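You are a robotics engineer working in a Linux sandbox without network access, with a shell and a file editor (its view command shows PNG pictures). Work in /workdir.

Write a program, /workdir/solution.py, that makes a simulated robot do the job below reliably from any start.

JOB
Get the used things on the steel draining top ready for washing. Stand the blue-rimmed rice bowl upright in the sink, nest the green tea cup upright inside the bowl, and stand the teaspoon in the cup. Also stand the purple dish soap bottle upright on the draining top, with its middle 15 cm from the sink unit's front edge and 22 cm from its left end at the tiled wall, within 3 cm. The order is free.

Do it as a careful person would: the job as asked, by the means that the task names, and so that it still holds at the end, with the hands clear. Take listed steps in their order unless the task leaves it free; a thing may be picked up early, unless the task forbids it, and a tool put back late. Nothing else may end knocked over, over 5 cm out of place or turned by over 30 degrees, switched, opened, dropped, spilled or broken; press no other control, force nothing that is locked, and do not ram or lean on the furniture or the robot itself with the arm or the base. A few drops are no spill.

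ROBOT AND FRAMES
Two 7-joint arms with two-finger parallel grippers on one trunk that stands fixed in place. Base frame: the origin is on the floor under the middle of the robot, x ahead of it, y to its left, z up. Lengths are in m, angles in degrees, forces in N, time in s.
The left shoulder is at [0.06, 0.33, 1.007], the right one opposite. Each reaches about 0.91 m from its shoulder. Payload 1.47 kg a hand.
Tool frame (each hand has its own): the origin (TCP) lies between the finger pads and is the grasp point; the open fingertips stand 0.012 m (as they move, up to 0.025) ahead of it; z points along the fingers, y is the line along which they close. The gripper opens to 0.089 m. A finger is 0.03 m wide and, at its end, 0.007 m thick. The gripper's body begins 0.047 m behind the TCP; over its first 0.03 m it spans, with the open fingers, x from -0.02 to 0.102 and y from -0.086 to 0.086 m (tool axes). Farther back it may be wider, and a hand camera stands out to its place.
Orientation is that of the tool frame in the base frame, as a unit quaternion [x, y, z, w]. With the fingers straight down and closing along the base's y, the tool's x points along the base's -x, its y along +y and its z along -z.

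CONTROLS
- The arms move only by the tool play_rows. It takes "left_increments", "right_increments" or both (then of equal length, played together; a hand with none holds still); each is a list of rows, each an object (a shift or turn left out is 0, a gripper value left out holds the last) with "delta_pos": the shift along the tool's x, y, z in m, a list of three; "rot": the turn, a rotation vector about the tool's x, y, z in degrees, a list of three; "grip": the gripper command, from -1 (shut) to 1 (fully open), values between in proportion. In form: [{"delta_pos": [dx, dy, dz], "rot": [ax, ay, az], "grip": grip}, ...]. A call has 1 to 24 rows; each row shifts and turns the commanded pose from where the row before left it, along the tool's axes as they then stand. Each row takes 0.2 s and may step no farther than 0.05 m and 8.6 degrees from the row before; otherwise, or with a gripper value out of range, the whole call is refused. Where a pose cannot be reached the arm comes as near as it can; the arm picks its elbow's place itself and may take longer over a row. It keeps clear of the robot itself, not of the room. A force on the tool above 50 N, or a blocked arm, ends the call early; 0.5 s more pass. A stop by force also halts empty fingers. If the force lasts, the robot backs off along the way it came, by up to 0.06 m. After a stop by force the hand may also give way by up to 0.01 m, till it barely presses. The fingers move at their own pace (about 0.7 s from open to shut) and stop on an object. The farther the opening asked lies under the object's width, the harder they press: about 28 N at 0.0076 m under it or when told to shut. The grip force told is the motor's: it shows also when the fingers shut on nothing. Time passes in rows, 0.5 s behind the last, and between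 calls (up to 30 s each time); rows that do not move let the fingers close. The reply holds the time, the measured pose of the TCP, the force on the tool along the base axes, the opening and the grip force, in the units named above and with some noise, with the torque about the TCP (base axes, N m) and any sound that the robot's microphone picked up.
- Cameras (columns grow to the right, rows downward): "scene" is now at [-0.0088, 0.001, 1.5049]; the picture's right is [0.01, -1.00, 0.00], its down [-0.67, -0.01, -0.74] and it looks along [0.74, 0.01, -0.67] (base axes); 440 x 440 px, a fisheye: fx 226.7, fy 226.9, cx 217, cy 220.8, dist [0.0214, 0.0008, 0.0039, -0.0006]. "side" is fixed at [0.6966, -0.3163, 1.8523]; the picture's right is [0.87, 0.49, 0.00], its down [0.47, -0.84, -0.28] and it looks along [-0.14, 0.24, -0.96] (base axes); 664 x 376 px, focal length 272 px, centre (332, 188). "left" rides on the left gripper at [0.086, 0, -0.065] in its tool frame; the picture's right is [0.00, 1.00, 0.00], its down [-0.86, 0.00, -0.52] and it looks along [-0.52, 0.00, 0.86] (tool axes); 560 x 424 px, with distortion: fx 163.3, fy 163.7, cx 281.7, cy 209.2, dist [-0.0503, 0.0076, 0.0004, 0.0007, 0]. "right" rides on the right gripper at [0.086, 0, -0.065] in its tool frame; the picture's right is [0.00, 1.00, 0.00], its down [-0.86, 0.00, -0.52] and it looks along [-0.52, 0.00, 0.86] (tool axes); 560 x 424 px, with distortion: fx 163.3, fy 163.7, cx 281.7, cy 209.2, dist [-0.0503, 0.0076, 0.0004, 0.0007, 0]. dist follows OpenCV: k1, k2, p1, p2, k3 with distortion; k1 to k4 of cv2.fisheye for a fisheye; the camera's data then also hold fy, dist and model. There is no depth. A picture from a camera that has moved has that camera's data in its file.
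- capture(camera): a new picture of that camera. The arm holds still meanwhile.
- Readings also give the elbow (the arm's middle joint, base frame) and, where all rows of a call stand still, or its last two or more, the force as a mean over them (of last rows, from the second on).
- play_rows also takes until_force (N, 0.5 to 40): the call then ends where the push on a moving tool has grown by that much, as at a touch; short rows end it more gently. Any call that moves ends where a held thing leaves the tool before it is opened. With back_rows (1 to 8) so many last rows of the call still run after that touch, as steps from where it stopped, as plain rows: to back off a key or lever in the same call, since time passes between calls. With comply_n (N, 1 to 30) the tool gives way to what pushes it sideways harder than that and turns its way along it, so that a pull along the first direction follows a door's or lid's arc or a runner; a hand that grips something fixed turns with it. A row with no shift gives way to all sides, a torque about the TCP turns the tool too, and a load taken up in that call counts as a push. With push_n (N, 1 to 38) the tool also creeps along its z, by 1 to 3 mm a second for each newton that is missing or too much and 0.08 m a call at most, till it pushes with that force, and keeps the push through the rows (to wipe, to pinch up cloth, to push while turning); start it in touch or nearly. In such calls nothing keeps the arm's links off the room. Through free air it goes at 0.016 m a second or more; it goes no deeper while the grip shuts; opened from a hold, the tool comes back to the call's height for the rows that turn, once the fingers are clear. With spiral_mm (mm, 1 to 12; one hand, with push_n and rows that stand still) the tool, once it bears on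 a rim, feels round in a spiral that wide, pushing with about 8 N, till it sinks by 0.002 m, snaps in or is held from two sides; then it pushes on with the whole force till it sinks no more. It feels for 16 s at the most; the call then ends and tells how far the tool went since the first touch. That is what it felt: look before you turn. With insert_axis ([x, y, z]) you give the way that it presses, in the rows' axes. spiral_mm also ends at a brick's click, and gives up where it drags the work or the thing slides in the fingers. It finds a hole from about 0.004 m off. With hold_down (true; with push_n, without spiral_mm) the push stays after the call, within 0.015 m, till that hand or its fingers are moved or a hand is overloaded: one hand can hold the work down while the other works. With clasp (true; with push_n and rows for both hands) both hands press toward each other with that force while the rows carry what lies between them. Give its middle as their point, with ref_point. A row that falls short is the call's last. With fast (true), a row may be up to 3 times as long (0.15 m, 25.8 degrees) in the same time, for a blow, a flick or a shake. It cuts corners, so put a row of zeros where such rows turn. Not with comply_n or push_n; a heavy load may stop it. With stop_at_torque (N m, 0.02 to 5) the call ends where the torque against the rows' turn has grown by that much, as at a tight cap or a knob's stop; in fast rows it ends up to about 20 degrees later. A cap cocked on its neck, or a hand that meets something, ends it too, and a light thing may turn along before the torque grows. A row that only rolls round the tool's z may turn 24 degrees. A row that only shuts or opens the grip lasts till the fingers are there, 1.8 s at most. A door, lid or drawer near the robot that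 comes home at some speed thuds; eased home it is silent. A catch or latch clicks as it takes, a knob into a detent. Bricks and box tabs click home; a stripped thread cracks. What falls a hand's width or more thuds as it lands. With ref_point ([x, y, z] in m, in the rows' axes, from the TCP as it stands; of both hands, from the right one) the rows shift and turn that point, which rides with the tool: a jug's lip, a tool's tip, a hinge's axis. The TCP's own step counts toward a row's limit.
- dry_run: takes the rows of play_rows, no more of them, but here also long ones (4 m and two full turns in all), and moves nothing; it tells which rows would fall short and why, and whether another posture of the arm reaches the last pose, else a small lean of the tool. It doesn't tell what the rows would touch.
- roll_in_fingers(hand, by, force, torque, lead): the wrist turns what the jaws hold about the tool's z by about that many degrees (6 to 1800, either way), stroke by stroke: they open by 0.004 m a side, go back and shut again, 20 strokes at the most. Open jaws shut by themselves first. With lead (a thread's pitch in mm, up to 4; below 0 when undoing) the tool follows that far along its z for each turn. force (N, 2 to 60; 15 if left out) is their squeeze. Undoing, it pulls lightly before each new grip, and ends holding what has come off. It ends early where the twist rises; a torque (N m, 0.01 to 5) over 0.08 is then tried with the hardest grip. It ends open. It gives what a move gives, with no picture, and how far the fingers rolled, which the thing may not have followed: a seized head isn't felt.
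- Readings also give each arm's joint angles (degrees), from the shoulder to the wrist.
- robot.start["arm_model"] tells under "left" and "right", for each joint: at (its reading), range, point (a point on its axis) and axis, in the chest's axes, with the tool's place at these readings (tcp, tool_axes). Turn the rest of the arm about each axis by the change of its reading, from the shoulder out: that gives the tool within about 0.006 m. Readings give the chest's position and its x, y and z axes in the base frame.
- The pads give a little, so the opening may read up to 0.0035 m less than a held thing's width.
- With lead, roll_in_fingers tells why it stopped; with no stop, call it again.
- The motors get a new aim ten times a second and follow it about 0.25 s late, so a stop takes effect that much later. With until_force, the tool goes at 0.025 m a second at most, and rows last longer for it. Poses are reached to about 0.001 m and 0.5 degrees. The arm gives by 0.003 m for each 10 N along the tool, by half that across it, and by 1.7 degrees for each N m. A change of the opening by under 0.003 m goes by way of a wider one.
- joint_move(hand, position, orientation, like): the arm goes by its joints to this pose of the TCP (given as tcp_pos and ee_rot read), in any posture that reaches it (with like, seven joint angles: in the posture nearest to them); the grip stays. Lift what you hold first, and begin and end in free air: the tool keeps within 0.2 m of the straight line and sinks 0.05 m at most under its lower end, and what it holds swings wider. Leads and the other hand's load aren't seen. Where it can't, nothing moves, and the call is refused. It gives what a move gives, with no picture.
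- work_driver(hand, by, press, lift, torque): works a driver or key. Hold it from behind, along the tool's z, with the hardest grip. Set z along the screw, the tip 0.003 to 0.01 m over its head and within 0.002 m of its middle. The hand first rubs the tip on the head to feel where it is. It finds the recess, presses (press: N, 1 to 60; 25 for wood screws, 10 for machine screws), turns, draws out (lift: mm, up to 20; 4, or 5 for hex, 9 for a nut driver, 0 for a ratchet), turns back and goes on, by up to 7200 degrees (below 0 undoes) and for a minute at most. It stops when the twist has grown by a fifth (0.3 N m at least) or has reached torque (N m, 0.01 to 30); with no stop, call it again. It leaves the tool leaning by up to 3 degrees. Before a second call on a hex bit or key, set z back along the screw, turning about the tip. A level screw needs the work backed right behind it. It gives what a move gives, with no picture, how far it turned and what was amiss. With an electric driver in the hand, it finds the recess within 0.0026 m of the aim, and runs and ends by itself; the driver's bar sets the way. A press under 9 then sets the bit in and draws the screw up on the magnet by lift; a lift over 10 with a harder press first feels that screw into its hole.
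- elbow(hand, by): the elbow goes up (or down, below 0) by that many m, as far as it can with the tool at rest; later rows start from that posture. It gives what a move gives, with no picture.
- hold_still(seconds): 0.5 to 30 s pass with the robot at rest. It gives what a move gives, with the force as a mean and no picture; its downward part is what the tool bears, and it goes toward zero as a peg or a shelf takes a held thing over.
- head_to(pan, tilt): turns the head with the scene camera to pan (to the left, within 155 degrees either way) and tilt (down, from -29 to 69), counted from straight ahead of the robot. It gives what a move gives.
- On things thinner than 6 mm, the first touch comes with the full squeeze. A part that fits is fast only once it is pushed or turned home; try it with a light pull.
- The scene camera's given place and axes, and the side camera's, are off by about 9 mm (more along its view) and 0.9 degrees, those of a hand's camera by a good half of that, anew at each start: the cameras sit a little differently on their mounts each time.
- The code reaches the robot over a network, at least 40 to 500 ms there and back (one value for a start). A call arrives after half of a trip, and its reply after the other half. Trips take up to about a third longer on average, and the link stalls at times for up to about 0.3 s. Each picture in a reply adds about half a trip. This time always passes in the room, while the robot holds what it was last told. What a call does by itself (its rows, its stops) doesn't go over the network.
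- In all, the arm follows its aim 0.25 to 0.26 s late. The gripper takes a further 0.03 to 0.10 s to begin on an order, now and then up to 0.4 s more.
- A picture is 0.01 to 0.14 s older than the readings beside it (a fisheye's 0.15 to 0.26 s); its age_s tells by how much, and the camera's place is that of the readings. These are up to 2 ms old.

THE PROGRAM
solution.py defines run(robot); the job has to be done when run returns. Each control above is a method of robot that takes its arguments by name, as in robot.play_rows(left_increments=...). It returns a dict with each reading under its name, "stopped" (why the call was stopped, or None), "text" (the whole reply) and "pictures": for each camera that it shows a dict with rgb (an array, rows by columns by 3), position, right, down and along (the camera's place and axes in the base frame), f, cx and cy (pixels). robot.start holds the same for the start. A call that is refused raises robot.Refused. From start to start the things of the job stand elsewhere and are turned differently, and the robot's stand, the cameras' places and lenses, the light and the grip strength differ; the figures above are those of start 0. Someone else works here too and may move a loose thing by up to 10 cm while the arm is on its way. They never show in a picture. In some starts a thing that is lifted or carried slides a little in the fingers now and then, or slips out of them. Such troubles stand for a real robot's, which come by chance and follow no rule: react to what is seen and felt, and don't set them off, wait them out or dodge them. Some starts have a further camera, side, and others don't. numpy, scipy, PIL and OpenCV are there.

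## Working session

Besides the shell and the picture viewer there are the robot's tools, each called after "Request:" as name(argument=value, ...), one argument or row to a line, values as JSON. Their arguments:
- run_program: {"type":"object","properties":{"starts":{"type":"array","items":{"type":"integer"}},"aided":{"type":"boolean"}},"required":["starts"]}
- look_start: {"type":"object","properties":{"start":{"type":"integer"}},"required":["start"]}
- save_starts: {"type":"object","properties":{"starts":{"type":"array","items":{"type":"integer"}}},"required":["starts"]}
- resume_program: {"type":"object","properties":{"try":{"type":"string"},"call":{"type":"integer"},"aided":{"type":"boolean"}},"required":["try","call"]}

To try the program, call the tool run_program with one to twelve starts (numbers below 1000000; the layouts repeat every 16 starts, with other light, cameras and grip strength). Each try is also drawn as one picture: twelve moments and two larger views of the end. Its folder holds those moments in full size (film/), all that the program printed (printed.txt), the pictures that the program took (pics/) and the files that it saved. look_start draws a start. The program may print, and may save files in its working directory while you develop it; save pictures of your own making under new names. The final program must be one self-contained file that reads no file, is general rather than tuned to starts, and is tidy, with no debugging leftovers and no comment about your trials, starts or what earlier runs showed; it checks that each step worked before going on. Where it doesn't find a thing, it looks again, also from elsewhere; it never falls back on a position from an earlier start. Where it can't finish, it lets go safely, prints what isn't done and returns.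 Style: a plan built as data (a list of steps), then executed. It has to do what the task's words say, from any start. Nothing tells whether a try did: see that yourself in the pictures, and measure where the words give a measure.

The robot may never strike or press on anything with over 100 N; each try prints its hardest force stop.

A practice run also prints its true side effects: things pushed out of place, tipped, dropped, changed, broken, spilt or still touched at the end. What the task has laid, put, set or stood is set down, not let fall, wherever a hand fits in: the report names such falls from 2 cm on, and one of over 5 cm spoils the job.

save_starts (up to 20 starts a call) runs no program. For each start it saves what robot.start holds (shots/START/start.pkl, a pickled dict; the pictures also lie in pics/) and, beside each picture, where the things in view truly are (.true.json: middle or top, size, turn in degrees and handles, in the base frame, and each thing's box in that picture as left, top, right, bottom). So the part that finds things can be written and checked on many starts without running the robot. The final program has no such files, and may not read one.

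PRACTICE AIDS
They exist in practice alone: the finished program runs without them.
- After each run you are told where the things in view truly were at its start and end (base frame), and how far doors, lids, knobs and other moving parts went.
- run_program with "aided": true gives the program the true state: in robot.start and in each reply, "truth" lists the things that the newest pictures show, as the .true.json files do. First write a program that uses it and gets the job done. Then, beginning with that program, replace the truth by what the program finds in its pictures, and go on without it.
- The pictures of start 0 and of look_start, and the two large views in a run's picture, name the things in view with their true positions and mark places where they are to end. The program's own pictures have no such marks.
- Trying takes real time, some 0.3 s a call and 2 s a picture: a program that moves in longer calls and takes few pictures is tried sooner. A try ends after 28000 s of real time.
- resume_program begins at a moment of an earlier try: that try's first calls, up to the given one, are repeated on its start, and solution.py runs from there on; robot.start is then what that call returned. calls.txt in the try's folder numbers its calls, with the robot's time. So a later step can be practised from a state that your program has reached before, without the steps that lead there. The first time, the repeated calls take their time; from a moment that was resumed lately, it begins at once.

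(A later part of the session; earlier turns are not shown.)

```bash
cd /workdir; cat src/50_motion.py
```

```text
# ---------------------------------------------------------------- moving an arm

MOST_ROWS = 24
BRISK, CAREFUL, SLOW = 0.045, 0.028, 0.012      # longest step of a row
DEGREES_PER_METRE = 180                         # how a turn counts against a step
LEVERAGE = [1, 1, 1, 1, 0.5, 0.5, 0.15]         # how far each joint moves the arm, roughly
NO_LOAD = np.zeros((0, 5))
SURFACE = "surface"

# How a move is made: the fingers' width, the spheres of their load, the thing that is out of the
# way because it is carried, and what fingers and load may touch.
Bearing = namedtuple("Bearing", "width load carried touching", defaults=(NO_LOAD, None, ()))


class Arm:
    """One arm: its readings, how clear a posture is, and its moves."""

    def __init__(self, world, name):
        self.world, self.name, self.robot = world, name, world.robot
        start = world.readings
        chest = pose(np.transpose(start["chest axes"]), start["chest position"])
        self.model = Kinematics(start["arm_model"][name], chest, mirrored=name == "left")
        self.aim = self.tool
        self.width = OPEN
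        self.held, self.in_hand, self.grip = None, None, None
        self.camera_error, self.empty_views = np.eye(4), []

    def reading(self, what):
        return self.world.readings[f"{self.name}_{what}"]

    @property
    def joints(self):
        return np.radians(self.reading("joint angles"))

    @property
    def tool(self):
        return pose(Rotation.from_quat(self.reading("ee_rot")).as_matrix(), self.reading("tcp_pos"))

    @property
    def bearing(self):
        load = self.held.carried(self.in_hand) if self.held else NO_LOAD
        return Bearing(np.clip(self.reading("opening"), 0, OPEN), load, self.held)

    def spheres(self, joints, bearing):
        return self.model.spheres(joints, np.vstack([hand_spheres(bearing.width), bearing.load]))

    def slack(self, joints, bearing):
        """Clearance beyond its margin of every sphere in every posture; the last column is the joints'."""
        centres, radii, margins = self.spheres(joints, bearing)
        slack = np.minimum(self.world.slack(centres, radii, margins, bearing),
                           self.robot_distance(centres, radii) - SELF_MARGIN - radii)
        return np.column_stack([slack, self.model.joint_slack(joints)])

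    def hand_slack(self, tools, bearing):
        """The least clearance of the hand alone at each of these poses."""
        spheres = np.vstack([self.model.flange, hand_spheres(bearing.width), bearing.load])
        return self.world.slack(carry(tools, spheres[:, :3]), spheres[:, 3], spheres[:, 4], bearing).min(-1)

    def robot_distance(self, centres, radii):
        """Distance of this arm's spheres from the trunk, the other arm and its own upper arm."""
        other = self.world.other_arm(self)
        there, sizes, _ = other.spheres(other.joints[None], other.bearing)
        squares = (centres ** 2).sum(-1)[..., None] - 2 * centres @ there[0].T + (there[0] ** 2).sum(-1)
        nearest = (np.sqrt(np.maximum(squares, 0)) - sizes).min(-1)
        for box in ROBOT_BOXES:
            nearest = np.minimum(nearest, box_distance(centres, *box))
        for cylinder in ROBOT_CYLINDERS:
            nearest = np.minimum(nearest, cylinder_distance(centres, *cylinder))
        for arm in (self, other):
            shoulder = arm.model.points[1]
            column = cylinder_distance(centres[:, WRIST_ON], shoulder - 0.3 * UP, shoulder + 0.06 * UP, 0.09)
            nearest[:, WRIST_ON] = np.minimum(nearest[:, WRIST_ON], column)
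        upper = np.linalg.norm(centres[:, WRIST_ON, None] - centres[:, None, UPPER_ARM], axis=-1)
        nearest[:, WRIST_ON] = np.minimum(nearest[:, WRIST_ON], (upper - radii[UPPER_ARM]).min(-1))
        return nearest

    def play(self, rows, **options):
        """Play rows; tells why they stopped, or None."""
        for first in range(0, len(rows), MOST_ROWS):
            increments = {f"{self.name}_increments": rows[first:first + MOST_ROWS]}
            stopped = self.world.call("play_rows", **increments, **options)["stopped"]
            if stopped:
                return stopped
        return None

    def links_clear(self, poses):
        """Whether the arm's links, whose touch is not felt, keep off everything on the way through these poses."""
        postures = [self.joints[None]]
        for target in poses:
            postures.append(self.model.approach(self.model.approach(postures[-1], target[None]), target[None]))
        centres, radii, _ = self.model.spheres(np.vstack(postures), NO_LOAD)
        gaps = self.world.slack(centres, radii, 0, self.bearing)
        return (gaps >= np.minimum(gaps[0] - 0.002, LEAST_GAP)).all()

    def trace(self, poses, **options):
        """Go through the poses, one a row; tells why that stopped, or None."""
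        if not self.links_clear(poses):
            raise Trouble(f"the {self.name} arm has no room to go on")
        rows, before = [], self.aim
        for target in poses:
            step, before = inverse(before) @ target, target
            spin = Rotation.from_matrix(step[:3, :3]).as_rotvec(degrees=True)
            rows.append({"delta_pos": step[:3, 3].tolist(), "rot": spin.tolist()})
        stopped = self.play(rows, **options)
        distance, angle = apart(before, self.tool)
        if stopped or distance > 0.008 or angle > 3:
            self.aim = self.tool
            return stopped or "it fell short"
        self.aim = before
        return None

    def follow(self, *targets, pace=BRISK):
        """Go straight to each target in turn, easing in and out."""
        for target in targets:
            distance, angle = apart(self.aim, target)
            if distance < 0.0003 and angle < 0.1:
                continue
            count = max(1, int(np.ceil(np.pi / 2 * max(distance, angle / DEGREES_PER_METRE) / pace)))
            calls = int(np.ceil(count / MOST_ROWS))
            shares = (1 - np.cos(np.linspace(0, np.pi, int(np.ceil(count / calls)) + 1)[1:])) / 2
            for left in range(calls, 0, -1):
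                stopped = self.trace([blend(self.aim, target, share / left) for share in shares])
                if stopped:
                    raise Trouble(f"the {self.name} arm did not arrive: {stopped}")

    def feel(self, target, force=3.0, step=0.004):
        """Go slowly toward the target till something is touched; tells whether it was."""
        count = max(1, int(np.ceil(apart(self.aim, target)[0] / step)))
        poses = [blend(self.aim, target, (k + 1) / count) for k in range(count)]
        return self.trace(poses, until_force=force) is not None

    def set_width(self, *widths):
        """Open or shut the fingers to each width in turn; tells the width that they then have."""
        self.width = widths[-1]
        if self.play([{"grip": float(np.clip(2 * width / OPEN - 1, -1, 1))} for width in widths]):
            self.aim = self.tool
        return self.reading("opening")

    def go_to_one_of(self, tools, costs, what):
        """Take the hand to the best of these poses that the arm reaches with room to spare."""
        usable = cheapest(costs, self.hand_slack(tools, self.bearing) > 0.01, 60)
        self.travel(Rehearsal.starting_at(self, tools[usable], costs[usable], self.bearing).best(what).start)

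    def travel(self, goal):
        """Go by the joints to a posture, round whatever is in the way."""
        for _ in range(3):
            stretches = self.joint_path(goal)
            if all(self.joint_move(joints) for joints in stretches[:-1]):
                self.joint_move(goal)
                return
        raise Trouble(f"the {self.name} arm did not take up its posture")

    def joint_move(self, joints, halvings=2):
        """One stretch of a joint path, in halves if it is refused; tells whether the arm ended in that posture."""
        target = self.model.forward(joints[None])[0]
        try:
            stopped = self.world.call(
                "joint_move", hand=self.name, position=target[:3, 3].tolist(), like=np.degrees(joints).tolist(),
                orientation=Rotation.from_matrix(target[:3, :3]).as_quat().tolist())["stopped"]
        except Refusal:
            if not halvings:
                raise
            return self.joint_move((self.joints + joints) / 2, halvings - 1) and self.joint_move(joints, halvings - 1)
        self.aim = self.tool if stopped else target
        if stopped:
            raise Trouble(f"the {self.name} arm did not arrive: {stopped}")
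        wanted, reached = self.model.spheres(np.array([joints, self.joints]), NO_LOAD)[0]
        return np.linalg.norm(wanted - reached, axis=-1).max() < 0.03

    def joint_path(self, goal):
        """Postures that lead to the goal by clear stretches, each straight in the joints."""
        start, random, bearing = self.joints, self.world.random, self.bearing
        ends = self.slack(np.array([start, goal]), bearing) - 0.002

        def clear(origins, targets, room):
            """Which stretches keep room, or near the path's ends as much as those have."""
            origins, targets = np.broadcast_arrays(np.atleast_2d(origins), np.atleast_2d(targets))
            alive = np.arange(len(origins))
            for shares in ([.5], [.25, .75], np.arange(1, 8, 2) / 8, np.arange(1, 32, 2) / 32):
                if len(alive):
                    share = np.reshape(shares, (-1, 1, 1))
                    joints = (origins[alive] * (1 - share) + targets[alive] * share).reshape(-1, 7)
                    away = [0.06 * np.linalg.norm((joints - end) * LEVERAGE, axis=1)[:, None] for end in (start, goal)]
                    needed = np.minimum(room, np.minimum(ends[0] + away[0], ends[1] + away[1]))
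                    roomy = (self.slack(joints, bearing) >= needed)[:, :-1]
                    alive = alive[roomy.reshape(len(shares), len(alive), -1).all((0, 2))][:40]
            return alive

        for room, spread in [(0.02, 0.25), (0.015, 0.4), (0.008, 0.5)] + [(0.0, 0.35), (0.0, 0.7)] * 3:
            if len(clear(start, goal, room)):
                return in_stretches([start, goal])
            share, roll, stray = random.uniform(0, 1, (3, 400, 1))
            share = np.hstack([share] * 6 + [roll])
            vias = start * (1 - share) + goal * share + spread * np.sqrt(stray) * random.normal(size=(400, 7))
            slack = self.slack(vias, bearing)
            vias = vias[(slack[:, :-1].min(1) > room) & (slack[:, -1] > 0)]
            vias = vias[np.argsort(np.linalg.norm(vias - start, axis=1) + np.linalg.norm(vias - goal, axis=1))]
            first, second = np.meshgrid(clear(start, vias, room), clear(vias, goal, room))
            paths = np.stack(np.broadcast_arrays(start, vias[first.ravel()], vias[second.ravel()], goal), 1)
            lengths = np.linalg.norm(np.diff(paths, axis=1), axis=-1)
            paths = paths[np.argsort(lengths.sum(1) + 0.5 * (lengths[:, 1] > 0))[:150]]
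            for path in paths[clear(paths[:, 1], paths[:, 2], room)]:
                return in_stretches(path)
        raise Trouble(f"no clear way for the {self.name} arm")


def in_stretches(path):
    """The postures of a joint path, cut short enough for the tool to stay near its straight lines."""
    return [start + (end - start) * (k + 1) / count
            for start, end in zip(path, path[1:])
            for count in [int(np.ceil(np.abs(end - start).max() / np.radians(110)))]
            for k in range(count)]


def cheapest(costs, allowed, most):
    """Indices of the allowed candidates that cost least."""
    indices = np.flatnonzero(allowed)
    return indices[np.argsort(costs[indices], kind="stable")][:most]


Candidate = namedtuple("Candidate", "index start end cost")


class Rehearsal:
    """Many candidate ways of doing a move, followed in thought and thinned out leg by leg."""

    def __init__(self, arm, index, joints, costs):
        self.arm, self.index, self.start, self.joints, self.cost = arm, index, joints, joints, costs

    @classmethod
    def going_on(cls, arm, joints, costs):
        """Candidates that all begin in one posture."""
        return cls(arm, np.arange(len(costs)), np.tile(joints, (len(costs), 1)), costs)

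    @classmethod
    def starting_at(cls, arm, tools, costs, bearing, near=None):
        """Candidates that begin at these poses in any posture, best near to the present one or another."""
        if not len(tools):
            return cls.going_on(arm, arm.joints, costs)
        index, joints = arm.model.postures(tools, max(10, 300 // len(tools)), arm.world.random)
        effort = awkwardness(joints) + 0.06 * np.linalg.norm(joints - (arm.joints if near is None else near), axis=1)
        rehearsal = cls(arm, index, joints, costs[index] + effort)
        return rehearsal.judge(arm.slack(joints, bearing).min(1) - 0.004) if len(index) else rehearsal

    def judge(self, slack):
        """Charge for little clearance and keep the best candidates that have some."""
        self.cost = self.cost + np.exp(-np.maximum(slack, 0) / 0.008)
        return self.keep(cheapest(self.cost, slack > 0, 200))

    def keep(self, chosen):
        self.index, self.start, self.joints, self.cost = (
            part[chosen] for part in (self.index, self.start, self.joints, self.cost))
        return self

    def leg(self, targets, bearing):
        """Follow each candidate in a straight line to its target."""
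        if not len(self.index):
            return self
        model = self.arm.model
        origins, targets = model.forward(self.joints), targets[self.index]
        distance, angle = apart(origins, targets)
        count = int(np.ceil(max(distance.max() / 0.025, angle.max() / 9, 1)))
        least = np.full(len(targets), np.inf)
        for k in range(count):
            before, between = self.joints, blend(origins, targets, (k + 1) / count)
            self.joints = model.approach(model.approach(before, between), between)
            smooth = model.reaches(self.joints, between) & (np.abs(self.joints - before).max(1) < 0.4)
            least = np.minimum(least, self.arm.slack(self.joints, bearing).min(1))
            alive = smooth & (least > 0)
            origins, targets, least = origins[alive], targets[alive], least[alive]
            if not len(self.keep(alive).index):
                break
        return self.judge(least)

    def __iter__(self):
        return (Candidate(*parts) for parts in zip(self.index, self.start, self.joints, self.cost))

    def best(self, what):
        for candidate in self:
            return candidate
        raise Trouble(f"no clear way to {what}")
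```

```bash
cd /workdir; cat src/60_world.py
```

```text
# ---------------------------------------------------------------- what is known of the scene

GOOD_MATCH, FAIR_MATCH, POOR_MATCH = 0.8, 0.5, 0.4      # share of a coloured outline that a picture bears out
SURE_SPOON, FAIR_SPOON = 0.8, 0.55      # scores of a spoon found anywhere, and of one where it was before
SURE_HANDLE, FAIR_HANDLE = 0.55, 0.4    # the same of a spoon that stands in the cup
CLOSE_LOOK, WIDE_LOOK = 0.22, 0.3       # distances of the camera
SHARP = 0.007                           # doubt of a place that has been seen from close by
PRESS = 0.003                           # how far a planned touch may overlap


class World:
    """The robot's readings, the sink unit and the things, kept up to date by looking."""

    def __init__(self, robot):
        self.robot, self.readings = robot, dict(robot.start)
        self.random = np.random.default_rng(0)
        self.things = {thing.name: thing for thing in (rice_bowl(), tea_cup(), soap_bottle(), teaspoon())}
        self.bowl, self.cup, self.bottle, self.spoon = self.things.values()
        self.arms = {name: Arm(self, name) for name in ("left", "right")}
        self.unit, self.surveyed = None, False
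        self.just_seen = set()
        for arm in self.arms.values():
            self.view_from(arm, robot.start["pictures"][arm.name])

    def call(self, control, **arguments):
        try:
            reply = getattr(self.robot, control)(**arguments)
        except self.robot.Refused as refusal:
            raise Refusal(f"{control} was refused: {refusal}") from None
        self.readings.update(reply)
        self.just_seen.clear()
        return reply

    def other_arm(self, arm):
        return next(other for other in self.arms.values() if other is not arm)

    def resting(self):
        """The things whose place is known and that no hand holds."""
        held = [arm.held for arm in self.arms.values()]
        return [thing for thing in self.things.values() if thing.pose is not None and thing not in held]

    def on_unit(self, points):
        return carry(inverse(self.unit), points)

    def slack(self, centres, radii, margins, bearing):
        """Clearance of spheres from the room and the things, beyond their margins."""
        local = self.on_unit(centres)
        gaps = {thing.name: thing.distance(centres) for thing in self.resting() if thing is not bearing.carried}
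        gaps[SURFACE] = surface_distance(local)
        nearest = fitting_distance(local)
        if not self.surveyed:
            nearest = np.minimum(nearest - 0.02, box_distance(local, (0, -1, 0), (1, 1, TOP + 0.19)))
        for name, gap in gaps.items():
            if name in bearing.touching:
                gap[(margins <= FINGER_MARGIN) & (gap > radii - PRESS)] = np.inf
            nearest = np.minimum(nearest, gap)
        return nearest - radii - margins

    def room_for(self, thing, places, touching=(SURFACE,)):
        """The thing's least clearance, at each of these poses, from all but what it rests on."""
        return self.slack(carry(places, thing.spheres[:, :3]), *thing.spheres[:, 3:].T,
                          Bearing(0, NO_LOAD, thing, touching)).min(-1)

    def level_under(self, thing, point):
        """The height of what would bear the thing at this point; NaN off the unit."""
        x, y, _ = self.on_unit(point)
        bowl = self.bowl
        if thing is not bowl and bowl in self.resting() and tilt_of(bowl.pose) < 20:
            if np.linalg.norm((point - bowl.centre)[:2]) < 0.035:
                return bowl.pose[2, 3] + BOWL_FLOOR
        if inside_sink(np.array([x, y, TOP])) > 0:
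            return SINK_FLOOR
        return TOP if 0 < x < 0.5 and RIGHT_END < y < LEFT_END else np.nan

    def picture(self, arm):
        """A new view from the hand; the first ones with it empty also show how its camera sits."""
        self.call("hold_still", seconds=0.5)
        return self.view_from(arm, self.call("capture", camera=arm.name)["pictures"][arm.name])

    @staticmethod
    def view_from(arm, picture):
        view = View(picture, arm)
        if arm.reading("opening") > OPEN - 0.003 and len(arm.empty_views) < 3:
            arm.empty_views.append(view)
            arm.camera_error = camera_error(arm.empty_views)
        return view

    def study(self, view, wanted=None):
        """Note where the view shows the things; tells whether the wanted one was among them."""
        seen = []
        for thing in self.things.values():
            if all(arm.held is not thing for arm in self.arms.values()):
                locate = self.locate_spoon if thing is self.spoon else self.locate_coloured
                found = locate(view, thing, thing is wanted)
                if found is not None:
                    self.note_place(view, thing, found, thing is wanted)
                    seen.append(thing)
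        return wanted in seen

    def note_place(self, view, thing, found, wanted):
        """Take a sighting over, unless it only blurs what a closer one has shown."""
        sight = view.place[:3, 3] - carry(found, thing.middle)
        doubt = 0.02 * np.linalg.norm(sight) / np.sqrt(max(unit(sight)[2], 0.2))
        moved = thing.pose is None or thing.stray(found) > 1.3 * doubt + 0.002
        if doubt < 1.3 * thing.doubt or thing.pose is None or (moved and (wanted or doubt < SHARP)):
            thing.pose, thing.doubt = found, doubt
        if doubt < SHARP:
            self.just_seen.add(thing)

    def levels(self):
        """For the top and the sink's floor: the corner of a grid over it, and the cells where a thing may rest."""
        cells = np.dstack([*np.indices((290, 540)) * PITCH, np.zeros((290, 540))]) + [-0.04, -0.54, 0]
        within = box_distance(cells, (0.005, RIGHT_END, 0), (0.48, LEFT_END, 0)) <= 0
        yield self.unit @ shift(cells[0, 0] + TOP * UP), within & (inside_sink(cells + TOP * UP) < 0.01)
        yield self.unit @ shift(cells[0, 0] + SINK_FLOOR * UP), inside_sink(cells + SINK_FLOOR * UP) > 0

    def settled(self, thing, place):
        """The pose in which the thing would come to rest from there."""
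        rest = thing.rest_near(place)
        middle, level = carry(place, thing.middle), self.level_under(thing, carry(place, thing.middle))
        turned = place[:3, :3] @ rest[:3, :3].T
        resting = turn(UP, heading_of(turned[:2, 0] + [turned[1, 1], -turned[0, 1]])) @ rest
        return shift([*(middle - carry(resting, thing.middle))[:2], TOP if np.isnan(level) else level]) @ resting

    def locate_coloured(self, view, thing, wanted):
        """The thing's pose as the view shows it, or None. To be taken for newly tipped over it must show whole."""
        fits = []
        for start, needed in self.guesses(view, thing, wanted):
            found, match = fit_outline(view, thing, self.settled(thing, start), [0.05, 0.05, 0, 0, 0, 40])
            upright = tilt_of(found) < 45
            borne = abs(thing.lowest(found) - self.level_under(thing, carry(found, thing.middle))) < 0.015
            whole = view.shows(view.project(carry(found, thing.spheres[:, :3]))).mean() > 0.9
            if match >= needed and borne and (upright or whole or start is thing.pose):
                fits.append((found, match))
                if match >= GOOD_MATCH and upright:
                    break
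        found = max(fits, key=lambda fit: fit[1], default=(None, 0))[0]
        return cap_foremost(view, found) if fits and thing is self.bottle and tilt_of(found) > 45 else found

    def guesses(self, view, thing, wanted):
        """Poses in which the view might show the thing, likely ones first, and the match that each needs."""
        if thing.pose is not None:
            yield thing.pose, POOR_MATCH
        needed = FAIR_MATCH if wanted or thing.pose is None else GOOD_MATCH
        rests = thing.rests if wanted else thing.rests[:1]
        if thing is not self.bottle:
            rests = rests[1:]
            for corner, free in self.levels():
                yield from ((start, needed) for start in standing_dishes(view, thing, corner, free))
        for rest, ray, level in itertools.product(rests, patch_middles(view, thing.colour), (TOP, SINK_FLOOR)):
            middle = view.meets_level(ray, level + 0.8 * carry(rest, thing.middle)[2])
            if self.level_under(thing, middle) == level:
                for resting in turn(UP, np.arange(0, 360 if tilt_of(rest) else 180, 45)) @ rest:
                    yield shift(middle - carry(resting, thing.middle)) @ resting, needed + 0.2 * (tilt_of(rest) > 0)

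    def locate_spoon(self, view, spoon, wanted):
        """The spoon's pose as the view shows it, standing in the cup or lying somewhere, or None."""
        lay = spoon.pose is not None and tilt_of(spoon.pose) < 30
        if self.cup in self.just_seen and self.cup.pose[2, 3] < TOP - 0.1:
            near = spoon.pose is not None and np.linalg.norm((spoon.centre - self.cup.centre)[:2]) < 0.07
            found, score = standing_spoon(view, self.cup.pose)
            if (near and score > FAIR_HANDLE) or (spoon.pose is None and score > SURE_HANDLE):
                return found
        solids = [carry(thing.pose, thing.spheres[:, :3]) for thing in self.resting() if thing is not spoon]
        bare = copy.copy(view).hide(solids + [carry(self.unit, circle(LID_RADIUS, 0.005) + LID)])

        def refined(start):
            return climb(lambda poses: spoon_score(bare, poses), start, [0.001, 0.001, 0, 0, 0, 1.5], 2)

        fits = []
        if lay:
            near = around(self.settled(spoon, spoon.pose), [0.002, 0.002, 0, 0, 0, 3], [4, 4, 0, 0, 0, 2])
            found, score = refined(best_of(lambda poses: spoon_score(bare, poses), near)[0])
            if score > SURE_SPOON:
                return found
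            fits += [(found, score)] * int(wanted and score > FAIR_SPOON)
        if wanted or spoon.pose is None:
            for corner, free in self.levels():
                fits += [fit for fit in map(refined, lying_spoons(bare, corner, free)) if fit[1] > SURE_SPOON]
        return max(fits, key=lambda fit: fit[1], default=(None, 0))[0]

    def bears_out(self, view, thing):
        """Whether as much of the thing as the view shows lies where the thing was last seen."""
        if thing is self.spoon:
            near = around(thing.pose, [0.001, 0.001, 0, 0, 0, 1.5], [2, 3, 0, 0, 0, 1])
            return mean_shown(spoon_edges(view, near), 20).max() > FAIR_SPOON
        return outline_matches(view, thing, thing.pose, 4)[1] > POOR_MATCH

    def check_hold(self, arm):
        """Make sure that the hand still holds its thing, and see how that sits in the fingers now."""
        thing, view = arm.held, self.picture(arm)
        if not arm.grip.holds(arm.reading("opening")):
            raise Trouble(f"the {thing.name} has slipped out of the fingers")
        start = view.tool @ arm.in_hand
        found, match = spoon_in_fingers(view, start) if thing is self.spoon else coloured_in_fingers(view, thing, start)
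        if match > FAIR_MATCH:
            arm.in_hand = inverse(view.tool) @ found
        thing.pose, thing.doubt = arm.tool @ arm.in_hand, np.inf
        self.study(view.hide([carry(view.tool @ arm.in_hand, thing.spheres[:, :3])]))
        return match

    def look_at(self, arm, point, distance, shun=(), thing=None):
        """Take the hand's camera where it has a clear view of the point, not near the places to shun."""
        heading, lean, far = combinations(range(0, 360, 30), (-35, -15, 5, 20, 35, 55), (distance, 1.25 * distance))
        tools = tool_attitude(heading, lean)
        sight = (tools @ CAMERA_MOUNT @ turn(AHEAD, 8))[:, :3, 2]
        eyes = point - far[:, None] * sight
        tools = shift(eyes - (tools @ CAMERA_MOUNT)[:, :3, 3]) @ tools
        lines = point - np.linspace(0.05, distance, 12)[:, None] * sight[:, None]
        blocked = self.slack(lines, 0.015, 0, Bearing(0, carried=thing)).min(1) < 0
        costs = 2.0 * blocked + 0.8 * (1 + sight[:, 2]) + 2 * (far - distance)
        for place in shun:
            costs += 2 * np.exp(-(np.linalg.norm(eyes - place, axis=1) / (0.5 * distance)) ** 2)
        arm.go_to_one_of(tools, costs, "a viewpoint")
        return self.picture(arm)

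    def find(self, arm, thing):
        """Look at the thing from close by; where it isn't seen, look again from elsewhere."""
        spots = carry(self.unit, [(0.2, 0.3, TOP), (0.22, -0.1, 0.68), (0.3, -0.35, TOP)])
        spots, shun = list(spots[::-1] if arm.name == "right" else spots) * 2, []
        while thing not in self.just_seen:
            if thing.pose is not None:
                view = self.look_at(arm, thing.centre, CLOSE_LOOK, shun, thing)
            elif spots:
                view = self.look_at(arm, spots.pop(0), WIDE_LOOK, shun)
            else:
                break
            shun.append(view.place[:3, 3])
            if not self.study(view, thing) and len(shun) > 2:
                thing.pose = None
            if len(shun) > 11:
                break
        if thing not in self.just_seen:
            raise Trouble(f"the {thing.name} is nowhere to be seen")
```

```bash
cd /workdir; cat src/70_handling.py
```

```text
# ---------------------------------------------------------------- ways to hold each thing

class Grip:
    """The tool's pose in the thing's frame, the fingers' width before and in the hold, and a cost.

    Where the height matters most, the fingertips find it by touch.
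    """

    def __init__(self, tool, open_width, width, cost, by_touch=False):
        self.tool, self.in_hand = tool, inverse(tool)
        self.open, self.width, self.cost, self.by_touch = open_width, width, cost, by_touch

    def holds(self, opening):
        return max(0.4 * self.width - 0.001, self.width - 0.011) < opening < self.width + 0.012


def bowl_grips():
    """One finger inside and one outside the rim, along the sloping wall."""
    on_wall = shift([0, BOWL_RIM[0] - 0.002, BOWL_RIM[1]]) @ turn(AHEAD, -24)
    return [Grip(turn(UP, round_by) @ on_wall @ tool_attitude(side, lean) @ shift(0.003 * UP),
                 0.04, 0.005, abs(lean) / 60)
            for round_by, side, lean in combinations(range(0, 360, 15), (0, 180), (-20, 0, 20)).T]


def cup_grips():
    """Across the outside near the rim or, just to carry it as it lies, lower down or from rim to foot."""
    across = [Grip(shift((0.07 - 0.00012 * abs(lean)) * UP) @ tool_attitude(heading, lean),
                   OPEN - 0.01 * (abs(lean) > 60), 0.064, abs(lean) / 100 + (not -45 <= lean <= 90))
              for heading, lean in combinations(range(0, 360, 10), (-90, -70, -45, -20, 0, 20, 45, 60, 75, 90, 110)).T]
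    lower = [Grip(shift(height * UP) @ tool_attitude(heading, lean) @ shift(-0.008 * UP), OPEN - 0.01, 0.06,
                  1.9 - 10 * height)
             for heading, lean, height in combinations(range(0, 360, 10), (-110, -90, 90, 110), (0.04, 0.022)).T]
    along = [Grip(turn(UP, round_by) @ shift([0.012, 0, CUP_RIM[1] / 2]) @ turn(LEFT, 90) @ tool_attitude(side, 0),
                  OPEN, CUP_RIM[1], 2)
             for round_by, side in combinations(range(0, 360, 10), (90, 270)).T]
    return across + lower + along


def bottle_grips():
    """Across the body or, where no finger fits beside that, across the short cap."""
    body = [Grip(shift(height * UP) @ tool_attitude(heading, side * lean) @ shift(-back * UP), width + 0.02, width,
                 abs(lean - 60) / 150 + 8 * (0.128 - height) + 30 * (back - 0.01))
            for heading, side, lean, height, back in combinations(
                range(0, 360, 90), (-1, 1), range(45, 135, 15), (0.128, 0.1, 0.075, 0.05), (0.01, 0.019)).T
            for width in [2 * BOTTLE_HALF[int(heading % 180 == 0)]]]
    cap = [Grip(shift(0.153 * UP) @ tool_attitude(heading, lean) @ shift([0.015 * np.sign(lean), 0, -0.021]),
                0.044, 2 * CAP_RADIUS, 2 + abs(abs(lean) - 60) / 150)
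           for heading, lean in combinations(range(0, 360, 15), (-60, 30, 45, 60, 75)).T]
    return body + cap


def spoon_grips():
    """Across the handle, the fingertips on the ground; leant toward the scoop it can be stood up."""
    width = 0.024
    return [Grip(shift(along * AHEAD) @ tool_attitude(heading, lean) @ inverse(lowest_tip(width, lean)), width, 0.008,
                 abs(lean - 25) / 60 + 10 * (along + 0.035) + heading / 250, by_touch=True)
            for heading, lean, along in combinations((0, 180), (-20, 0, 12, 20, 30, 45), (-0.035, -0.02)).T]


def presses(thing):
    """Shut fingertips on top of a lying thing, best with an edge across it."""
    ends, grips = carry(thing.pose, thing.ends), []
    for share in (0.25, 0.45, 0.65):
        above = ends[0] + share * (ends[1] - ends[0]) + 0.05 * UP
        spot = inverse(thing.pose) @ shift(above - thing.distance(above) * UP)
        for heading, lean, roll in combinations(range(0, 360, 20), (0, 20, 40), (-30, 0, 30)).T:
            tool = spot @ tool_attitude(heading, lean, roll) @ inverse(lowest_tip(0, lean, roll))
            grips.append(Grip(tool, 0, 0, (lean + abs(roll)) / 100 + 0.5 * bool(lean and roll), by_touch=True))
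    return grips


def lowest_tip(width, lean, roll=0):
    """The shift from the TCP to the lowest point of the fingertips."""
    return shift([-0.015 * np.sign(lean), (width / 2 + 0.007) * np.sign(roll), fingertip_reach(width)])


GRIPS = {"bowl": bowl_grips, "cup": cup_grips, "bottle": bottle_grips, "spoon": spoon_grips}


# ---------------------------------------------------------------- taking a thing from here to there

STANDOFF = 0.07                         # from where the fingers go straight in
FIRST_LIFT, LIFT = 0.012, 0.02          # to try the hold, and then to carry
OVER_PLACE, LAST_LOOK = 0.09, 0.015     # heights from which a place is looked at
ON_SURFACE, IN_DISH = 0.025, 0.01       # how far below or above a place its touch may come
MOST_SLIDE = 0.006                      # in the fingers, before a thing is gripped anew
DEAR_ROUTE = 2.0                        # cost of a route for which further grips are weighed

# Poses in which a thing may be set down, what each costs, and what it may touch there.
Places = namedtuple("Places", "poses costs touching")
Route = namedtuple("Route", "stops down cost")
Pick = namedtuple("Pick", "grip posture cost")


def at_height(thing, tools, in_hand, height):
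    """The tool poses moved up or down till the thing's lowest point is at that height."""
    return shift((height - thing.lowest(tools @ in_hand))[..., None] * UP) @ tools


def plan_route(arm, joints, thing, in_hand, grip, places):
    """The best way to carry the thing, held in this posture, to one of the places; None if there is none."""
    world = arm.world
    lifting = Bearing(grip.width, NO_LOAD, thing, [SURFACE])
    holding = Bearing(grip.width, thing.carried(in_hand), thing)
    setting, leaving = holding._replace(touching=places.touching), Bearing(grip.open, NO_LOAD, thing, places.touching)
    here, downs = arm.model.forward(joints[None])[0], places.poses @ inverse(in_hand)
    costs = places.costs + apart(here, downs)[1] / 400
    roomy = cheapest(costs, np.minimum(arm.hand_slack(downs, setting), arm.hand_slack(downs, leaving)) > 0, 60)
    reachable = Rehearsal.starting_at(arm, downs[roomy], costs[roomy], setting, joints).index
    usable = list(dict.fromkeys(roomy[reachable]))[:12]
    if not usable:
        return None
    low = thing.lowest(here @ in_hand)
    heights = [low + LIFT, low + OVER_PLACE] + [TOP + LIFT, TOP + OVER_PLACE] * int(low < TOP - OVER_PLACE)
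    twists = (0, -80, 80) if apart(here, downs[usable])[1].max() > 120 else (0,)
    choice, height, detour, twist = combinations(usable, heights, (0, 1), twists)
    downs, costs = downs[choice.astype(int)], costs[choice.astype(int)] + 4 * (height - low) + 0.1 * detour
    middle = world.on_unit(carry(here @ in_hand, thing.middle))
    off_walls = np.clip(middle, (0, RIGHT_END + 0.06, 0), (0.43, LEFT_END - 0.08, 2)) - middle
    raised = np.broadcast_to(shift(LIFT * UP) @ here, downs.shape)
    lifted = at_height(thing, shift(world.unit[:3, :3] @ off_walls) @ here, in_hand, height)
    over = at_height(thing, downs, in_hand, np.maximum(height, thing.lowest(downs @ in_hand) + LIFT))
    via = blend(lifted, over, 0.3)
    via[twist != 0, :3, :3] = (turn(UP, twist) @ lifted)[twist != 0, :3, :3]
    forward = np.minimum(0.17 - world.on_unit(via[:, :3, 3])[:, 0], 0) * detour
    via = at_height(thing, shift(forward[:, None] * world.unit[:3, 0]) @ via, in_hand, height)
    rehearsal = Rehearsal.going_on(arm, joints, costs + np.abs(twist) / 400)
    rehearsal.leg(raised, lifting).leg(lifted, lifting).leg(via, holding).leg(over, holding)
    rehearsal.leg(downs, setting).leg(downs @ shift(-STANDOFF * UP), leaving)
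    routes = (Route([raised[k], lifted[k], via[k], over[k]], downs[k], cost + awkwardness(end))
              for k, _, end, cost in rehearsal)
    return min(routes, key=lambda route: route.cost, default=None)


def tools_for(thing, grips):
    return thing.pose @ np.array([grip.tool for grip in grips])


def approaches(arm, thing, grips, most):
    """A rehearsal of the fingers coming to the thing, for the best of these grips; they are equally wide open."""
    tools = tools_for(thing, grips)
    costs = np.array([grip.cost for grip in grips]) + arm.world.random.uniform(0, 0.05, len(grips))
    bearing = Bearing(grips[0].open, touching=[SURFACE, thing.name])
    slack = np.where(tools[:, 2, 2] < 0, arm.hand_slack(tools, bearing), -1)
    usable = cheapest(costs + np.exp(-np.maximum(slack, 0) / 0.008), slack > 0, most)
    rehearsal = Rehearsal.starting_at(arm, tools[usable] @ shift(-STANDOFF * UP), costs[usable], Bearing(bearing.width))
    rehearsal.index = usable[rehearsal.index]
    return rehearsal.leg(tools, bearing)


def plan_pick(arm, thing, places):
    """The best way to grip the thing so that it can be taken to the places; without a grip if there is none."""
    every_grip, options = GRIPS[thing.name](), []
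    for width in {grip.open for grip in every_grip}:
        grips = [grip for grip in every_grip if grip.open == width]
        lifted = shift(FIRST_LIFT * UP) @ tools_for(thing, grips)
        ways = approaches(arm, thing, grips, 90).leg(lifted, Bearing(grips[0].width, NO_LOAD, thing, [SURFACE]))
        options += [(grips[way.index], way) for way in ways]
    picks, tried = [], []
    for grip, (_, start, end, cost) in sorted(options, key=lambda pair: pair[1].cost):
        hopeful = len(picks) < 4 or all(pick.cost > cost + DEAR_ROUTE for pick in picks)
        known = any(grip is other and np.abs(end - joints).max() < 0.6 for other, joints in tried)
        if hopeful and not known and len(tried) < 30:
            tried.append((grip, end))
            route = plan_route(arm, end, thing, grip.in_hand, grip, places)
            if route:
                picks.append(Pick(grip, start, cost + route.cost))
    return min(picks, key=lambda pick: pick.cost, default=Pick(None, None, np.inf))


def roomier_shifts(world, thing):
    """Level shifts that leave a lying thing on its ground with more room above it, the best first."""
    heading, length = combinations(range(0, 360, 30), (0.04, 0.07, 0.1))
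    shifts = shift((turn(UP, heading)[:, :3, 0] * length[:, None]))
    ends = carry(np.concatenate([[np.eye(4)], shifts]) @ thing.pose, thing.ends)
    above = ends[:, :, None] + np.outer((0.1, 0.2, 0.3), UP)
    room = np.minimum(world.slack(above, 0, 0, Bearing(0, carried=thing)), 0.1).mean((1, 2))
    below = world.on_unit(ends[1:]) * [1, 1, 0] + (thing.lowest(thing.pose) - 0.03) * UP
    borne = (surface_distance(below) < -0.02) & (np.linalg.norm((below - DRAIN)[..., :2], axis=-1) > DRAIN_RADIUS)
    clear = np.min([world.room_for(thing, blend(np.eye(4), shifts, share) @ thing.pose) for share in (0.4, 0.7, 1)], 0)
    return shifts[cheapest(0.03 * length - room[1:], borne.all(1) & (clear > 0) & (room[1:] > room[0] + 0.003), 12)]


def spots_on_top(world, thing):
    """Places on the draining top to set a thing down, upright or as it lay, and take it anew; best pointing left."""
    rests = np.array([np.eye(4)] + [rest for rest in [thing.rest_near(thing.pose)] if tilt_of(rest) > 0])
    rests[:, :2, 3] -= carry(rests, thing.middle[None])[:, 0, :2]
    x, y, yaw, lying = combinations((0.09, 0.15, 0.21), (0.25, 0.31, 0.38), range(0, 360, 30), range(len(rests)))
    costs = 4 * np.hypot(x - 0.17, y - 0.28) + 1.5 * (1 - np.sin(np.radians(yaw))) + 3 * lying
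    spots = world.unit @ shift(np.column_stack([x, y, 0 * x + TOP])) @ turn(UP, yaw)
    return Places(spots @ rests[lying.astype(int)], costs, [SURFACE])


def reach_for(arm, thing, grip, posture):
    """Bring the fingers to the thing, looking again on the way; tells whether they got there."""
    arm.set_width(grip.open)
    arm.travel(posture)
    look_before_taking(arm, thing)
    target = thing.pose @ grip.tool
    bearing = Bearing(grip.open, touching=[SURFACE, thing.name])
    Rehearsal.going_on(arm, arm.joints, np.zeros(1)).leg(target[None], bearing).best(f"the {thing.name}")
    arm.follow(target @ shift(-STANDOFF * UP), pace=CAREFUL)
    if grip.by_touch:
        arm.feel(shift(0.004 * UP) @ target)
        return arm.feel(shift(-0.005 * UP) @ target, step=0.001) and apart(arm.tool, target)[0] < 0.006
    arm.feel(target)
    return apart(arm.tool, target)[0] < 0.004 and arm.world.bears_out(arm.world.picture(arm), thing)


def pick_up(arm, thing, pick):
    """Bring the open fingers round the thing and shut them."""
    grip = pick.grip
    if not (reach_for(arm, thing, grip, pick.posture) and grip.holds(arm.set_width(grip.width + 0.004, 0))):
        let_go(arm, thing, grip.open)
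        raise Trouble(f"the fingers did not get hold of the {thing.name}")
    arm.held, arm.grip = thing, grip
    arm.in_hand = grip.in_hand if grip.by_touch else inverse(arm.tool) @ thing.pose


def draw_out(arm, thing):
    """Press on a lying thing and draw it to where it has more room; tells whether there was a way to."""
    grips = presses(thing)
    pressing, tools = approaches(arm, thing, grips, 60), tools_for(thing, grips)
    for move in roomier_shifts(arm.world, thing):
        for way in copy.copy(pressing).leg(move @ tools, Bearing(0, NO_LOAD, thing, [SURFACE])):
            if reach_for(arm, thing, grips[way.index], way.start):
                start, poses = arm.tool, [blend(arm.aim, move @ arm.aim, share) for share in np.linspace(0, 1, 20)]
                arm.trace(poses, push_n=5, insert_axis=(-start[2, :3]).tolist())
                arm.aim, thing.pose = arm.tool, shift(difference(start, arm.tool)[0] * [1, 1, 0]) @ thing.pose
            let_go(arm, thing, 0)
            return True
    return False


def look_before_taking(arm, thing):
    """Make sure, with the hand just before it, that the thing is still about where the grip was planned."""
    world, before, view = arm.world, thing.pose, arm.world.picture(arm)
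    if not (world.study(view, thing) or world.bears_out(view, thing)):
        raise Moved(f"the {thing.name} is not to be seen where it was")
    if thing is not world.spoon:
        alike = thing.pose @ turn(UP, np.arange(0, 360, 180 if thing is world.bottle else 1))
        thing.pose = alike[np.argmin(apart(alike, before)[1])]
    distance, angle = apart(before, thing.pose)
    if distance > 0.012 or angle > 15:
        raise Moved(f"the {thing.name} is not where it was")


def let_go(arm, thing, width):
    """Open the fingers and draw them back from the thing."""
    if arm.held:
        thing.pose = arm.tool @ arm.in_hand
    thing.doubt, arm.held = np.inf, None
    arm.set_width(min(arm.reading("opening") + 0.008, width), width)
    back = -arm.aim[:3, 2]
    ways = np.array([far * way for far in (STANDOFF, STANDOFF / 2) for way in (back, unit(back + UP), UP)])
    bearing = Bearing(width, NO_LOAD, thing, [SURFACE, *arm.world.things])
    for way in Rehearsal.going_on(arm, arm.joints, 2.0 * np.arange(len(ways))).leg(shift(ways) @ arm.aim, bearing):
        arm.follow(shift(ways[way.index]) @ arm.aim, pace=CAREFUL)
        break


def try_hold(arm):
    """Lift the held thing a little and look at it; if it has slid in the fingers, put it back."""
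    thing, before = arm.held, arm.in_hand
    arm.follow(shift(FIRST_LIFT * UP) @ arm.aim, pace=SLOW)
    arm.world.check_hold(arm)
    sunk = (arm.tool - arm.tool @ arm.in_hand @ inverse(before))[2, 3]
    if sunk > MOST_SLIDE and arm.feel(shift(-FIRST_LIFT * UP) @ arm.aim, force=2.5, step=0.002):
        let_go(arm, thing, arm.grip.open)
        raise Trouble(f"the {thing.name} has slid in the fingers")


def set_down(arm, places_now):
    """Carry what the hand holds to one of its places, lower it till it touches, and let it go."""
    thing = arm.held
    try_hold(arm)
    places = places_now()
    route = plan_route(arm, arm.joints, thing, arm.in_hand, arm.grip, places)
    if route is None:
        raise NoRoute(f"no clear way to carry the {thing.name}")
    arm.follow(*route.stops, pace=CAREFUL)
    if arm.aim[2, 3] > route.down[2, 3] + OVER_PLACE + 0.01:
        arm.follow(shift(OVER_PLACE * UP) @ route.down, pace=CAREFUL)
    down, touched = line_up(arm, places_now, route.down), False
    if arm.aim[2, 3] > down[2, 3] + LAST_LOOK + 0.01:
        touched = arm.feel(shift(LAST_LOOK * UP) @ down)
        down = down if touched else line_up(arm, places_now, down)
    leeway = ON_SURFACE if SURFACE in places.touching else IN_DISH
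    touched = touched or arm.feel(shift(-leeway * UP) @ down, force=2.5, step=0.002)
    dbg("   touch", touched, round(arm.tool[2, 3] - down[2, 3], 4))
    if arm.tool[2, 3] > down[2, 3] + leeway:
        raise Trouble(f"the {thing.name} met something above its place")
    let_go(arm, thing, arm.grip.open)


def set_aside(arm):
    """Set the held thing on a free spot of the top; where no straight way leads there, first go by the joints."""
    spots = spots_on_top(arm.world, arm.held)
    try:
        set_down(arm, lambda: spots)
    except NoRoute:
        arm.go_to_one_of(shift(OVER_PLACE * UP) @ spots.poses @ inverse(arm.in_hand), spots.costs, "a free spot")
        raise


def set_down_here(arm):
    """Lower the held thing onto whatever lies below it."""
    if not arm.feel(at_height(arm.held, arm.aim, arm.in_hand, SINK_FLOOR - ON_SURFACE)):
        raise Trouble(f"there is nothing under the {arm.held.name}")
    let_go(arm, arm.held, arm.grip.open)


def line_up(arm, places_now, planned):
    """Look at the held thing and its place and bring it right above that; tells the tool's pose down there."""
    arm.world.check_hold(arm)
    downs = places_now().poses @ inverse(arm.in_hand)
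    distance, angle = apart(planned, downs)
    nearest = np.argmin(distance + angle / 500)
    if distance[nearest] > 0.025 or angle[nearest] > 20:
        raise Moved(f"the {arm.held.name} is not above its place")
    down = downs[nearest]
    arm.follow(shift(max(arm.aim[2, 3] - down[2, 3], LAST_LOOK) * UP) @ down, pace=SLOW)
    return down
```

```bash
cd /workdir; cat src/80_plan.py; cat exp/ed.py; cat exp/replay.py; cat exp/drop.py; cat mk.sh final.sh show.sh
```

```text
# ---------------------------------------------------------------- the job

SOAP_SPOT = np.array([0.152, LEFT_END - 0.222, TOP])
SINK_SPOTS = [(0.17, -0.10), (0.17, -0.2), (0.2, -0.02), (0.2, -0.29)]
HEAD_TURNS = [(0, 45), (0, 60), (20, 45), (-20, 45)]
UNIT_SEEN = 0.22    # score of a sink unit that is really there
UPRIGHT = 10        # degrees
AWKWARD = 3.0       # cost of a pick for which other ways are weighed
CRAMPED = 3.3       # cost of a pick that is better made elsewhere
MOST_TRIES = 10
ROUNDS = 2          # the last round checks that every step still holds


def in_sink(world):
    spot, yaw = combinations(range(len(SINK_SPOTS)), range(0, 360, 20))
    spots = np.column_stack([np.array(SINK_SPOTS)[spot.astype(int)], 0 * spot + SINK_FLOOR])
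    return Places(world.unit @ shift(spots) @ turn(UP, yaw), 1.5 * spot, [SURFACE])


def in_bowl(world):
    yaws = np.arange(0, 360, 20)
    return Places(shift(carry(world.bowl.pose, BOWL_FLOOR * UP)) @ turn(UP, yaws), 0.0 * yaws, ["bowl"])


def in_cup(world):
    yaw, lean = combinations(range(0, 360, 20), (-20, 0, 12, 22))
    floor = shift(carry(world.cup.pose, CUP_FLOOR * UP)) @ turn(UP, yaw) @ shift(np.outer(lean * 0.0003, AHEAD))
    return Places(floor @ turn(LEFT, 90 - lean) @ shift(-SPOON_TIP), np.abs(np.abs(lean) - 18) / 30, ["cup"])


def on_soap_spot(world):
    yaws = np.arange(0, 360, 20)
    return Places(world.unit @ shift(SOAP_SPOT) @ turn(UP, yaws), 0.0 * yaws, [SURFACE])


def bowl_stands_in_sink(world):
    return tilt_of(world.bowl.pose) < UPRIGHT and abs(world.bowl.pose[2, 3] - SINK_FLOOR) < 0.01


def cup_stands_in_bowl(world):
    return tilt_of(world.cup.pose) < UPRIGHT and apart(in_bowl(world).poses[0], world.cup.pose)[0] < 0.015


def spoon_stands_in_cup(world):
    x, y, z = carry(inverse(world.cup.pose) @ world.spoon.pose, SPOON_TIP)
    return np.hypot(x, y) < CUP_RIM[0] and z < 0.03 and tilt_of(world.spoon.pose) > 40


def soap_stands_on_spot(world):
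    miss = world.on_unit(world.bottle.pose[:3, 3]) - SOAP_SPOT
    return tilt_of(world.bottle.pose) < UPRIGHT and np.linalg.norm(miss) < 0.015


# A step: what it is for, the thing, where that may go, how to tell that it is there, and the thing that
# must be in its place first.
Step = namedtuple("Step", "aim thing places is_done after", defaults=(None,))
PLAN = [
    Step("stand the bowl in the sink", "bowl", in_sink, bowl_stands_in_sink),
    Step("nest the cup in the bowl", "cup", in_bowl, cup_stands_in_bowl, after="bowl"),
    Step("stand the spoon in the cup", "spoon", in_cup, spoon_stands_in_cup, after="cup"),
    Step("stand the soap on the draining top", "bottle", on_soap_spot, soap_stands_on_spot),
]


# ---------------------------------------------------------------- carrying the plan out

def persist(action, subject):
    """Try an action a few times; tells whether it went through."""
    for _ in range(4):
        try:
            action(subject)
            return True
        except Trouble as trouble:
            print(f"{action.__name__}: {trouble}")
    return False


def park(arm):
    """Take the hand up and back, out of the way."""
    side = 1 if arm.name == "left" else -1
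    x, y, z, heading = combinations((0.2, 0.26), (0.24, 0.3), (1.16, 1.24), range(0, 360, 30))
    spots = np.column_stack([x, side * y, z])
    if np.linalg.norm(spots - arm.tool[:3, 3], axis=1).min() > 0.02:
        arm.go_to_one_of(shift(spots) @ tool_attitude(heading, 0), 3 * (x - y - z), "the resting place")


def first_views(world):
    """Views that show the sink unit before any arm moves; the head turns till there are some."""
    pictures, head_turns = world.robot.start["pictures"], list(HEAD_TURNS)
    views = [View(pictures[arm.name], arm) for arm in world.arms.values()] + [View(pictures["scene"])]
    while True:
        world.unit, score = find_unit(views)
        if score > UNIT_SEEN:
            return views
        if not head_turns:
            raise Trouble("the sink unit is nowhere to be seen")
        pan, tilt = head_turns.pop(0)
        world.call("head_to", pan=pan, tilt=tilt)
        views = [View(world.call("capture", camera="scene")["pictures"]["scene"])]


def survey(world):
    """Find the sink unit and the things: roughly from where the cameras are, then from close by."""
    left, right = world.arms.values()
    views = first_views(world)
    close = [world.look_at(right, carry(world.unit, (0.22, -0.25, 0.78)), WIDE_LOOK)]
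    park(right)
    for spot in ((0.22, -0.03, 0.78), (0.18, 0.3, TOP)):
        close.append(world.look_at(left, carry(world.unit, spot), WIDE_LOOK))
    world.unit, _ = find_unit(close + close + views, world.unit)
    world.surveyed = True
    for view in close[::-1] + [view for view in views if view.arm]:
        world.study(view)
    world.just_seen.clear()


def arms_for(world, thing, attempt):
    """Both arms, first the one on the thing's side; they take turns to search for a thing that is lost."""
    on_right = attempt % 2 if thing.pose is None else world.on_unit(thing.centre)[1] < -0.22
    return list(world.arms.values())[::-1 if on_right else 1]


def move(world, step, thing, attempt):
    """Take the thing to its place or, where that is awkward, to a spot from where it is easier.

    A thing that lies where the hand has too little room is only drawn out from there.
    """
    places = step.places(world)
    if world.room_for(thing, places.poses, places.touching).max() < 0:
        raise Trouble(f"the place for the {thing.name} is not free")
    for arm in arms_for(world, thing, 0):
        park(world.other_arm(arm))
        pick = direct = plan_pick(arm, thing, places)
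        if direct.cost > AWKWARD:
            aside = plan_pick(arm, thing, spots_on_top(world, thing))
            pick = aside if aside.cost + 1 + attempt / 3 < direct.cost else direct
        cramped = pick.cost > CRAMPED if thing is world.spoon else pick.grip is None
        if cramped and thing.lies_flat and draw_out(arm, thing):
            return
        if pick.grip:
            pick_up(arm, thing, pick)
            if pick is direct:
                deliver(arm, step)
            else:
                set_aside(arm)
            return
    raise Trouble(f"no clear way to take the {thing.name}")


def deliver(arm, step):
    """Set the held thing on its place or, where no way leads there, on the top to take it anew."""
    try:
        set_down(arm, lambda: step.places(arm.world))
    except NoRoute:
        set_aside(arm)


def holder(world):
    """The arm that holds a thing, or None. Fingers that have lost theirs are first taken away from it."""
    for arm in world.arms.values():
        thing = arm.held
        if thing and arm.grip.holds(arm.reading("opening")):
            return arm
        if thing:
            let_go(arm, thing, arm.grip.open)
            thing.pose = world.settled(thing, thing.pose)
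    return None


def free_hands(world):
    """Let go safely of what is still held; tells whether the hands are then empty."""
    for release in (set_aside, set_aside, set_aside, set_down_here):
        try:
            arm = holder(world)
            if arm:
                release(arm)
        except Trouble as trouble:
            print(f"{release.__name__}: {trouble}")
    return not any(arm.held for arm in world.arms.values())


def carry_out(world, step):
    """Do one step, trying again after trouble; tells whether it is seen to be done."""
    thing = world.things[step.thing]
    for attempt in range(MOST_TRIES + 1):
        try:
            arm = holder(world)
            if arm:
                deliver(arm, step)
                continue
            arm, other = arms_for(world, thing, attempt)
            if thing not in world.just_seen:
                park(other)
                world.find(arm, thing)
            if step.is_done(world):
                return True
            if attempt < MOST_TRIES:
                move(world, step, thing, attempt)
        except Trouble as trouble:
            print(f"{step.aim}: {trouble}")
    return False


def work_through(world):
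    """Carry out the steps that can be; tells the things that are then in their places."""
    placed = []
    for step in PLAN:
        if step.after in [None] + placed and free_hands(world) and carry_out(world, step):
            placed.append(step.thing)
    return placed


def run(robot):
    world, placed = World(robot), []
    if persist(survey, world):
        for _ in range(ROUNDS):
            placed = work_through(world)
        free_hands(world)
        for arm in world.arms.values():
            persist(park, arm)
    for step in PLAN:
        print(f"{'Done' if step.thing in placed else 'Not done'}: {step.aim}")
def sub(f,a,b,n=1):
    f='/workdir/src/'+[x for x in __import__('os').listdir('/workdir/src') if x.startswith(str(f))][0]
    s=open(f).read(); assert s.count(a)>=1,(f,a); assert n!=1 or s.count(a)==1,(f,a,s.count(a)); open(f,'w').write(s.replace(a,b))
def between(f,a,b,new):
    """replace from the start of a up to (not including) b"""
    f='/workdir/src/'+[x for x in __import__('os').listdir('/workdir/src') if x.startswith(str(f))][0]
    s=open(f).read(); i=s.index(a); j=len(s) if b is None else s.index(b,i+1); open(f,'w').write(s[:i]+new+s[j:])
exec(open('/workdir/dev.py').read())
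def world_at(run,i):
    L=load(run)
    class R:
        class Refused(Exception): pass
        start=L[0][2]
    w=World(R())
    for n,k,o in L[1:i+1]: w.readings.update(o)
    m=[m for m in marks(run) if m[0]<=i][-1]
    w.unit=m[1]; w.surveyed=True
    for n,t in w.things.items(): t.pose=m[2][n]
    for n,a in w.arms.items(): a.camera_error=m[3][n]; a.aim=a.tool
    return w

# practice harness: each thing is let fall once, somewhere on its first carry
_DROP={}; _WHICH=('bowl','cup','spoon','bottle')
_play0=Arm.play
def _play(a,rows,**k):
    if a.held and not k and 'delta_pos' in rows[0] and a.held.name in _WHICH:
        if 'rng' not in _DROP: _DROP['rng']=np.random.default_rng(int(a.world.robot.start['pictures']['scene']['rgb'].sum()))
        left=_DROP.setdefault(a.held.name,_DROP['rng'].uniform(0.04,0.85 if a.held.name=='bottle' else 0.52))
        if left>0:
            for i,r in enumerate(rows):
                left-=np.linalg.norm(r['delta_pos'])
                if left<=0:
                    _DROP[a.held.name]=-1
                    w=min(a.reading('opening')+0.012,OPEN)
                    _play0(a,rows[:i]+[dict(r,grip=2*w/OPEN-1)]+rows[i+1:i+3]+[{}]*3); _play0(a,[{'grip':-1}])
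                    dbg('DROPPED',a.held.name,_r(a.world.on_unit(a.tool[:3,3]),3)); return 'test drop'
            _DROP[a.held.name]=left
    return _play0(a,rows,**k)
Arm.play=_play
#!/bin/sh
cd /workdir; cat src/*.py exp/rec.py $1 > solution.py; python -m py_compile solution.py
#!/bin/sh
cd /workdir; cat src/*.py | grep -v '^ *dbg(' > solution.py; python -m py_compile solution.py
#!/bin/sh
# short log of a run: show.sh N [pattern]
cat /workdir/runs/$(printf %03d ${1%_*})_start${1#*_}/dbg.txt | grep -E "${2:-TROUBLE|=====|hold|touch|!!|stopped|plan_pick|REFUSED|Error|END|unit}" | grep -v "changed by as much" | cut -c1-${3:-170}
```

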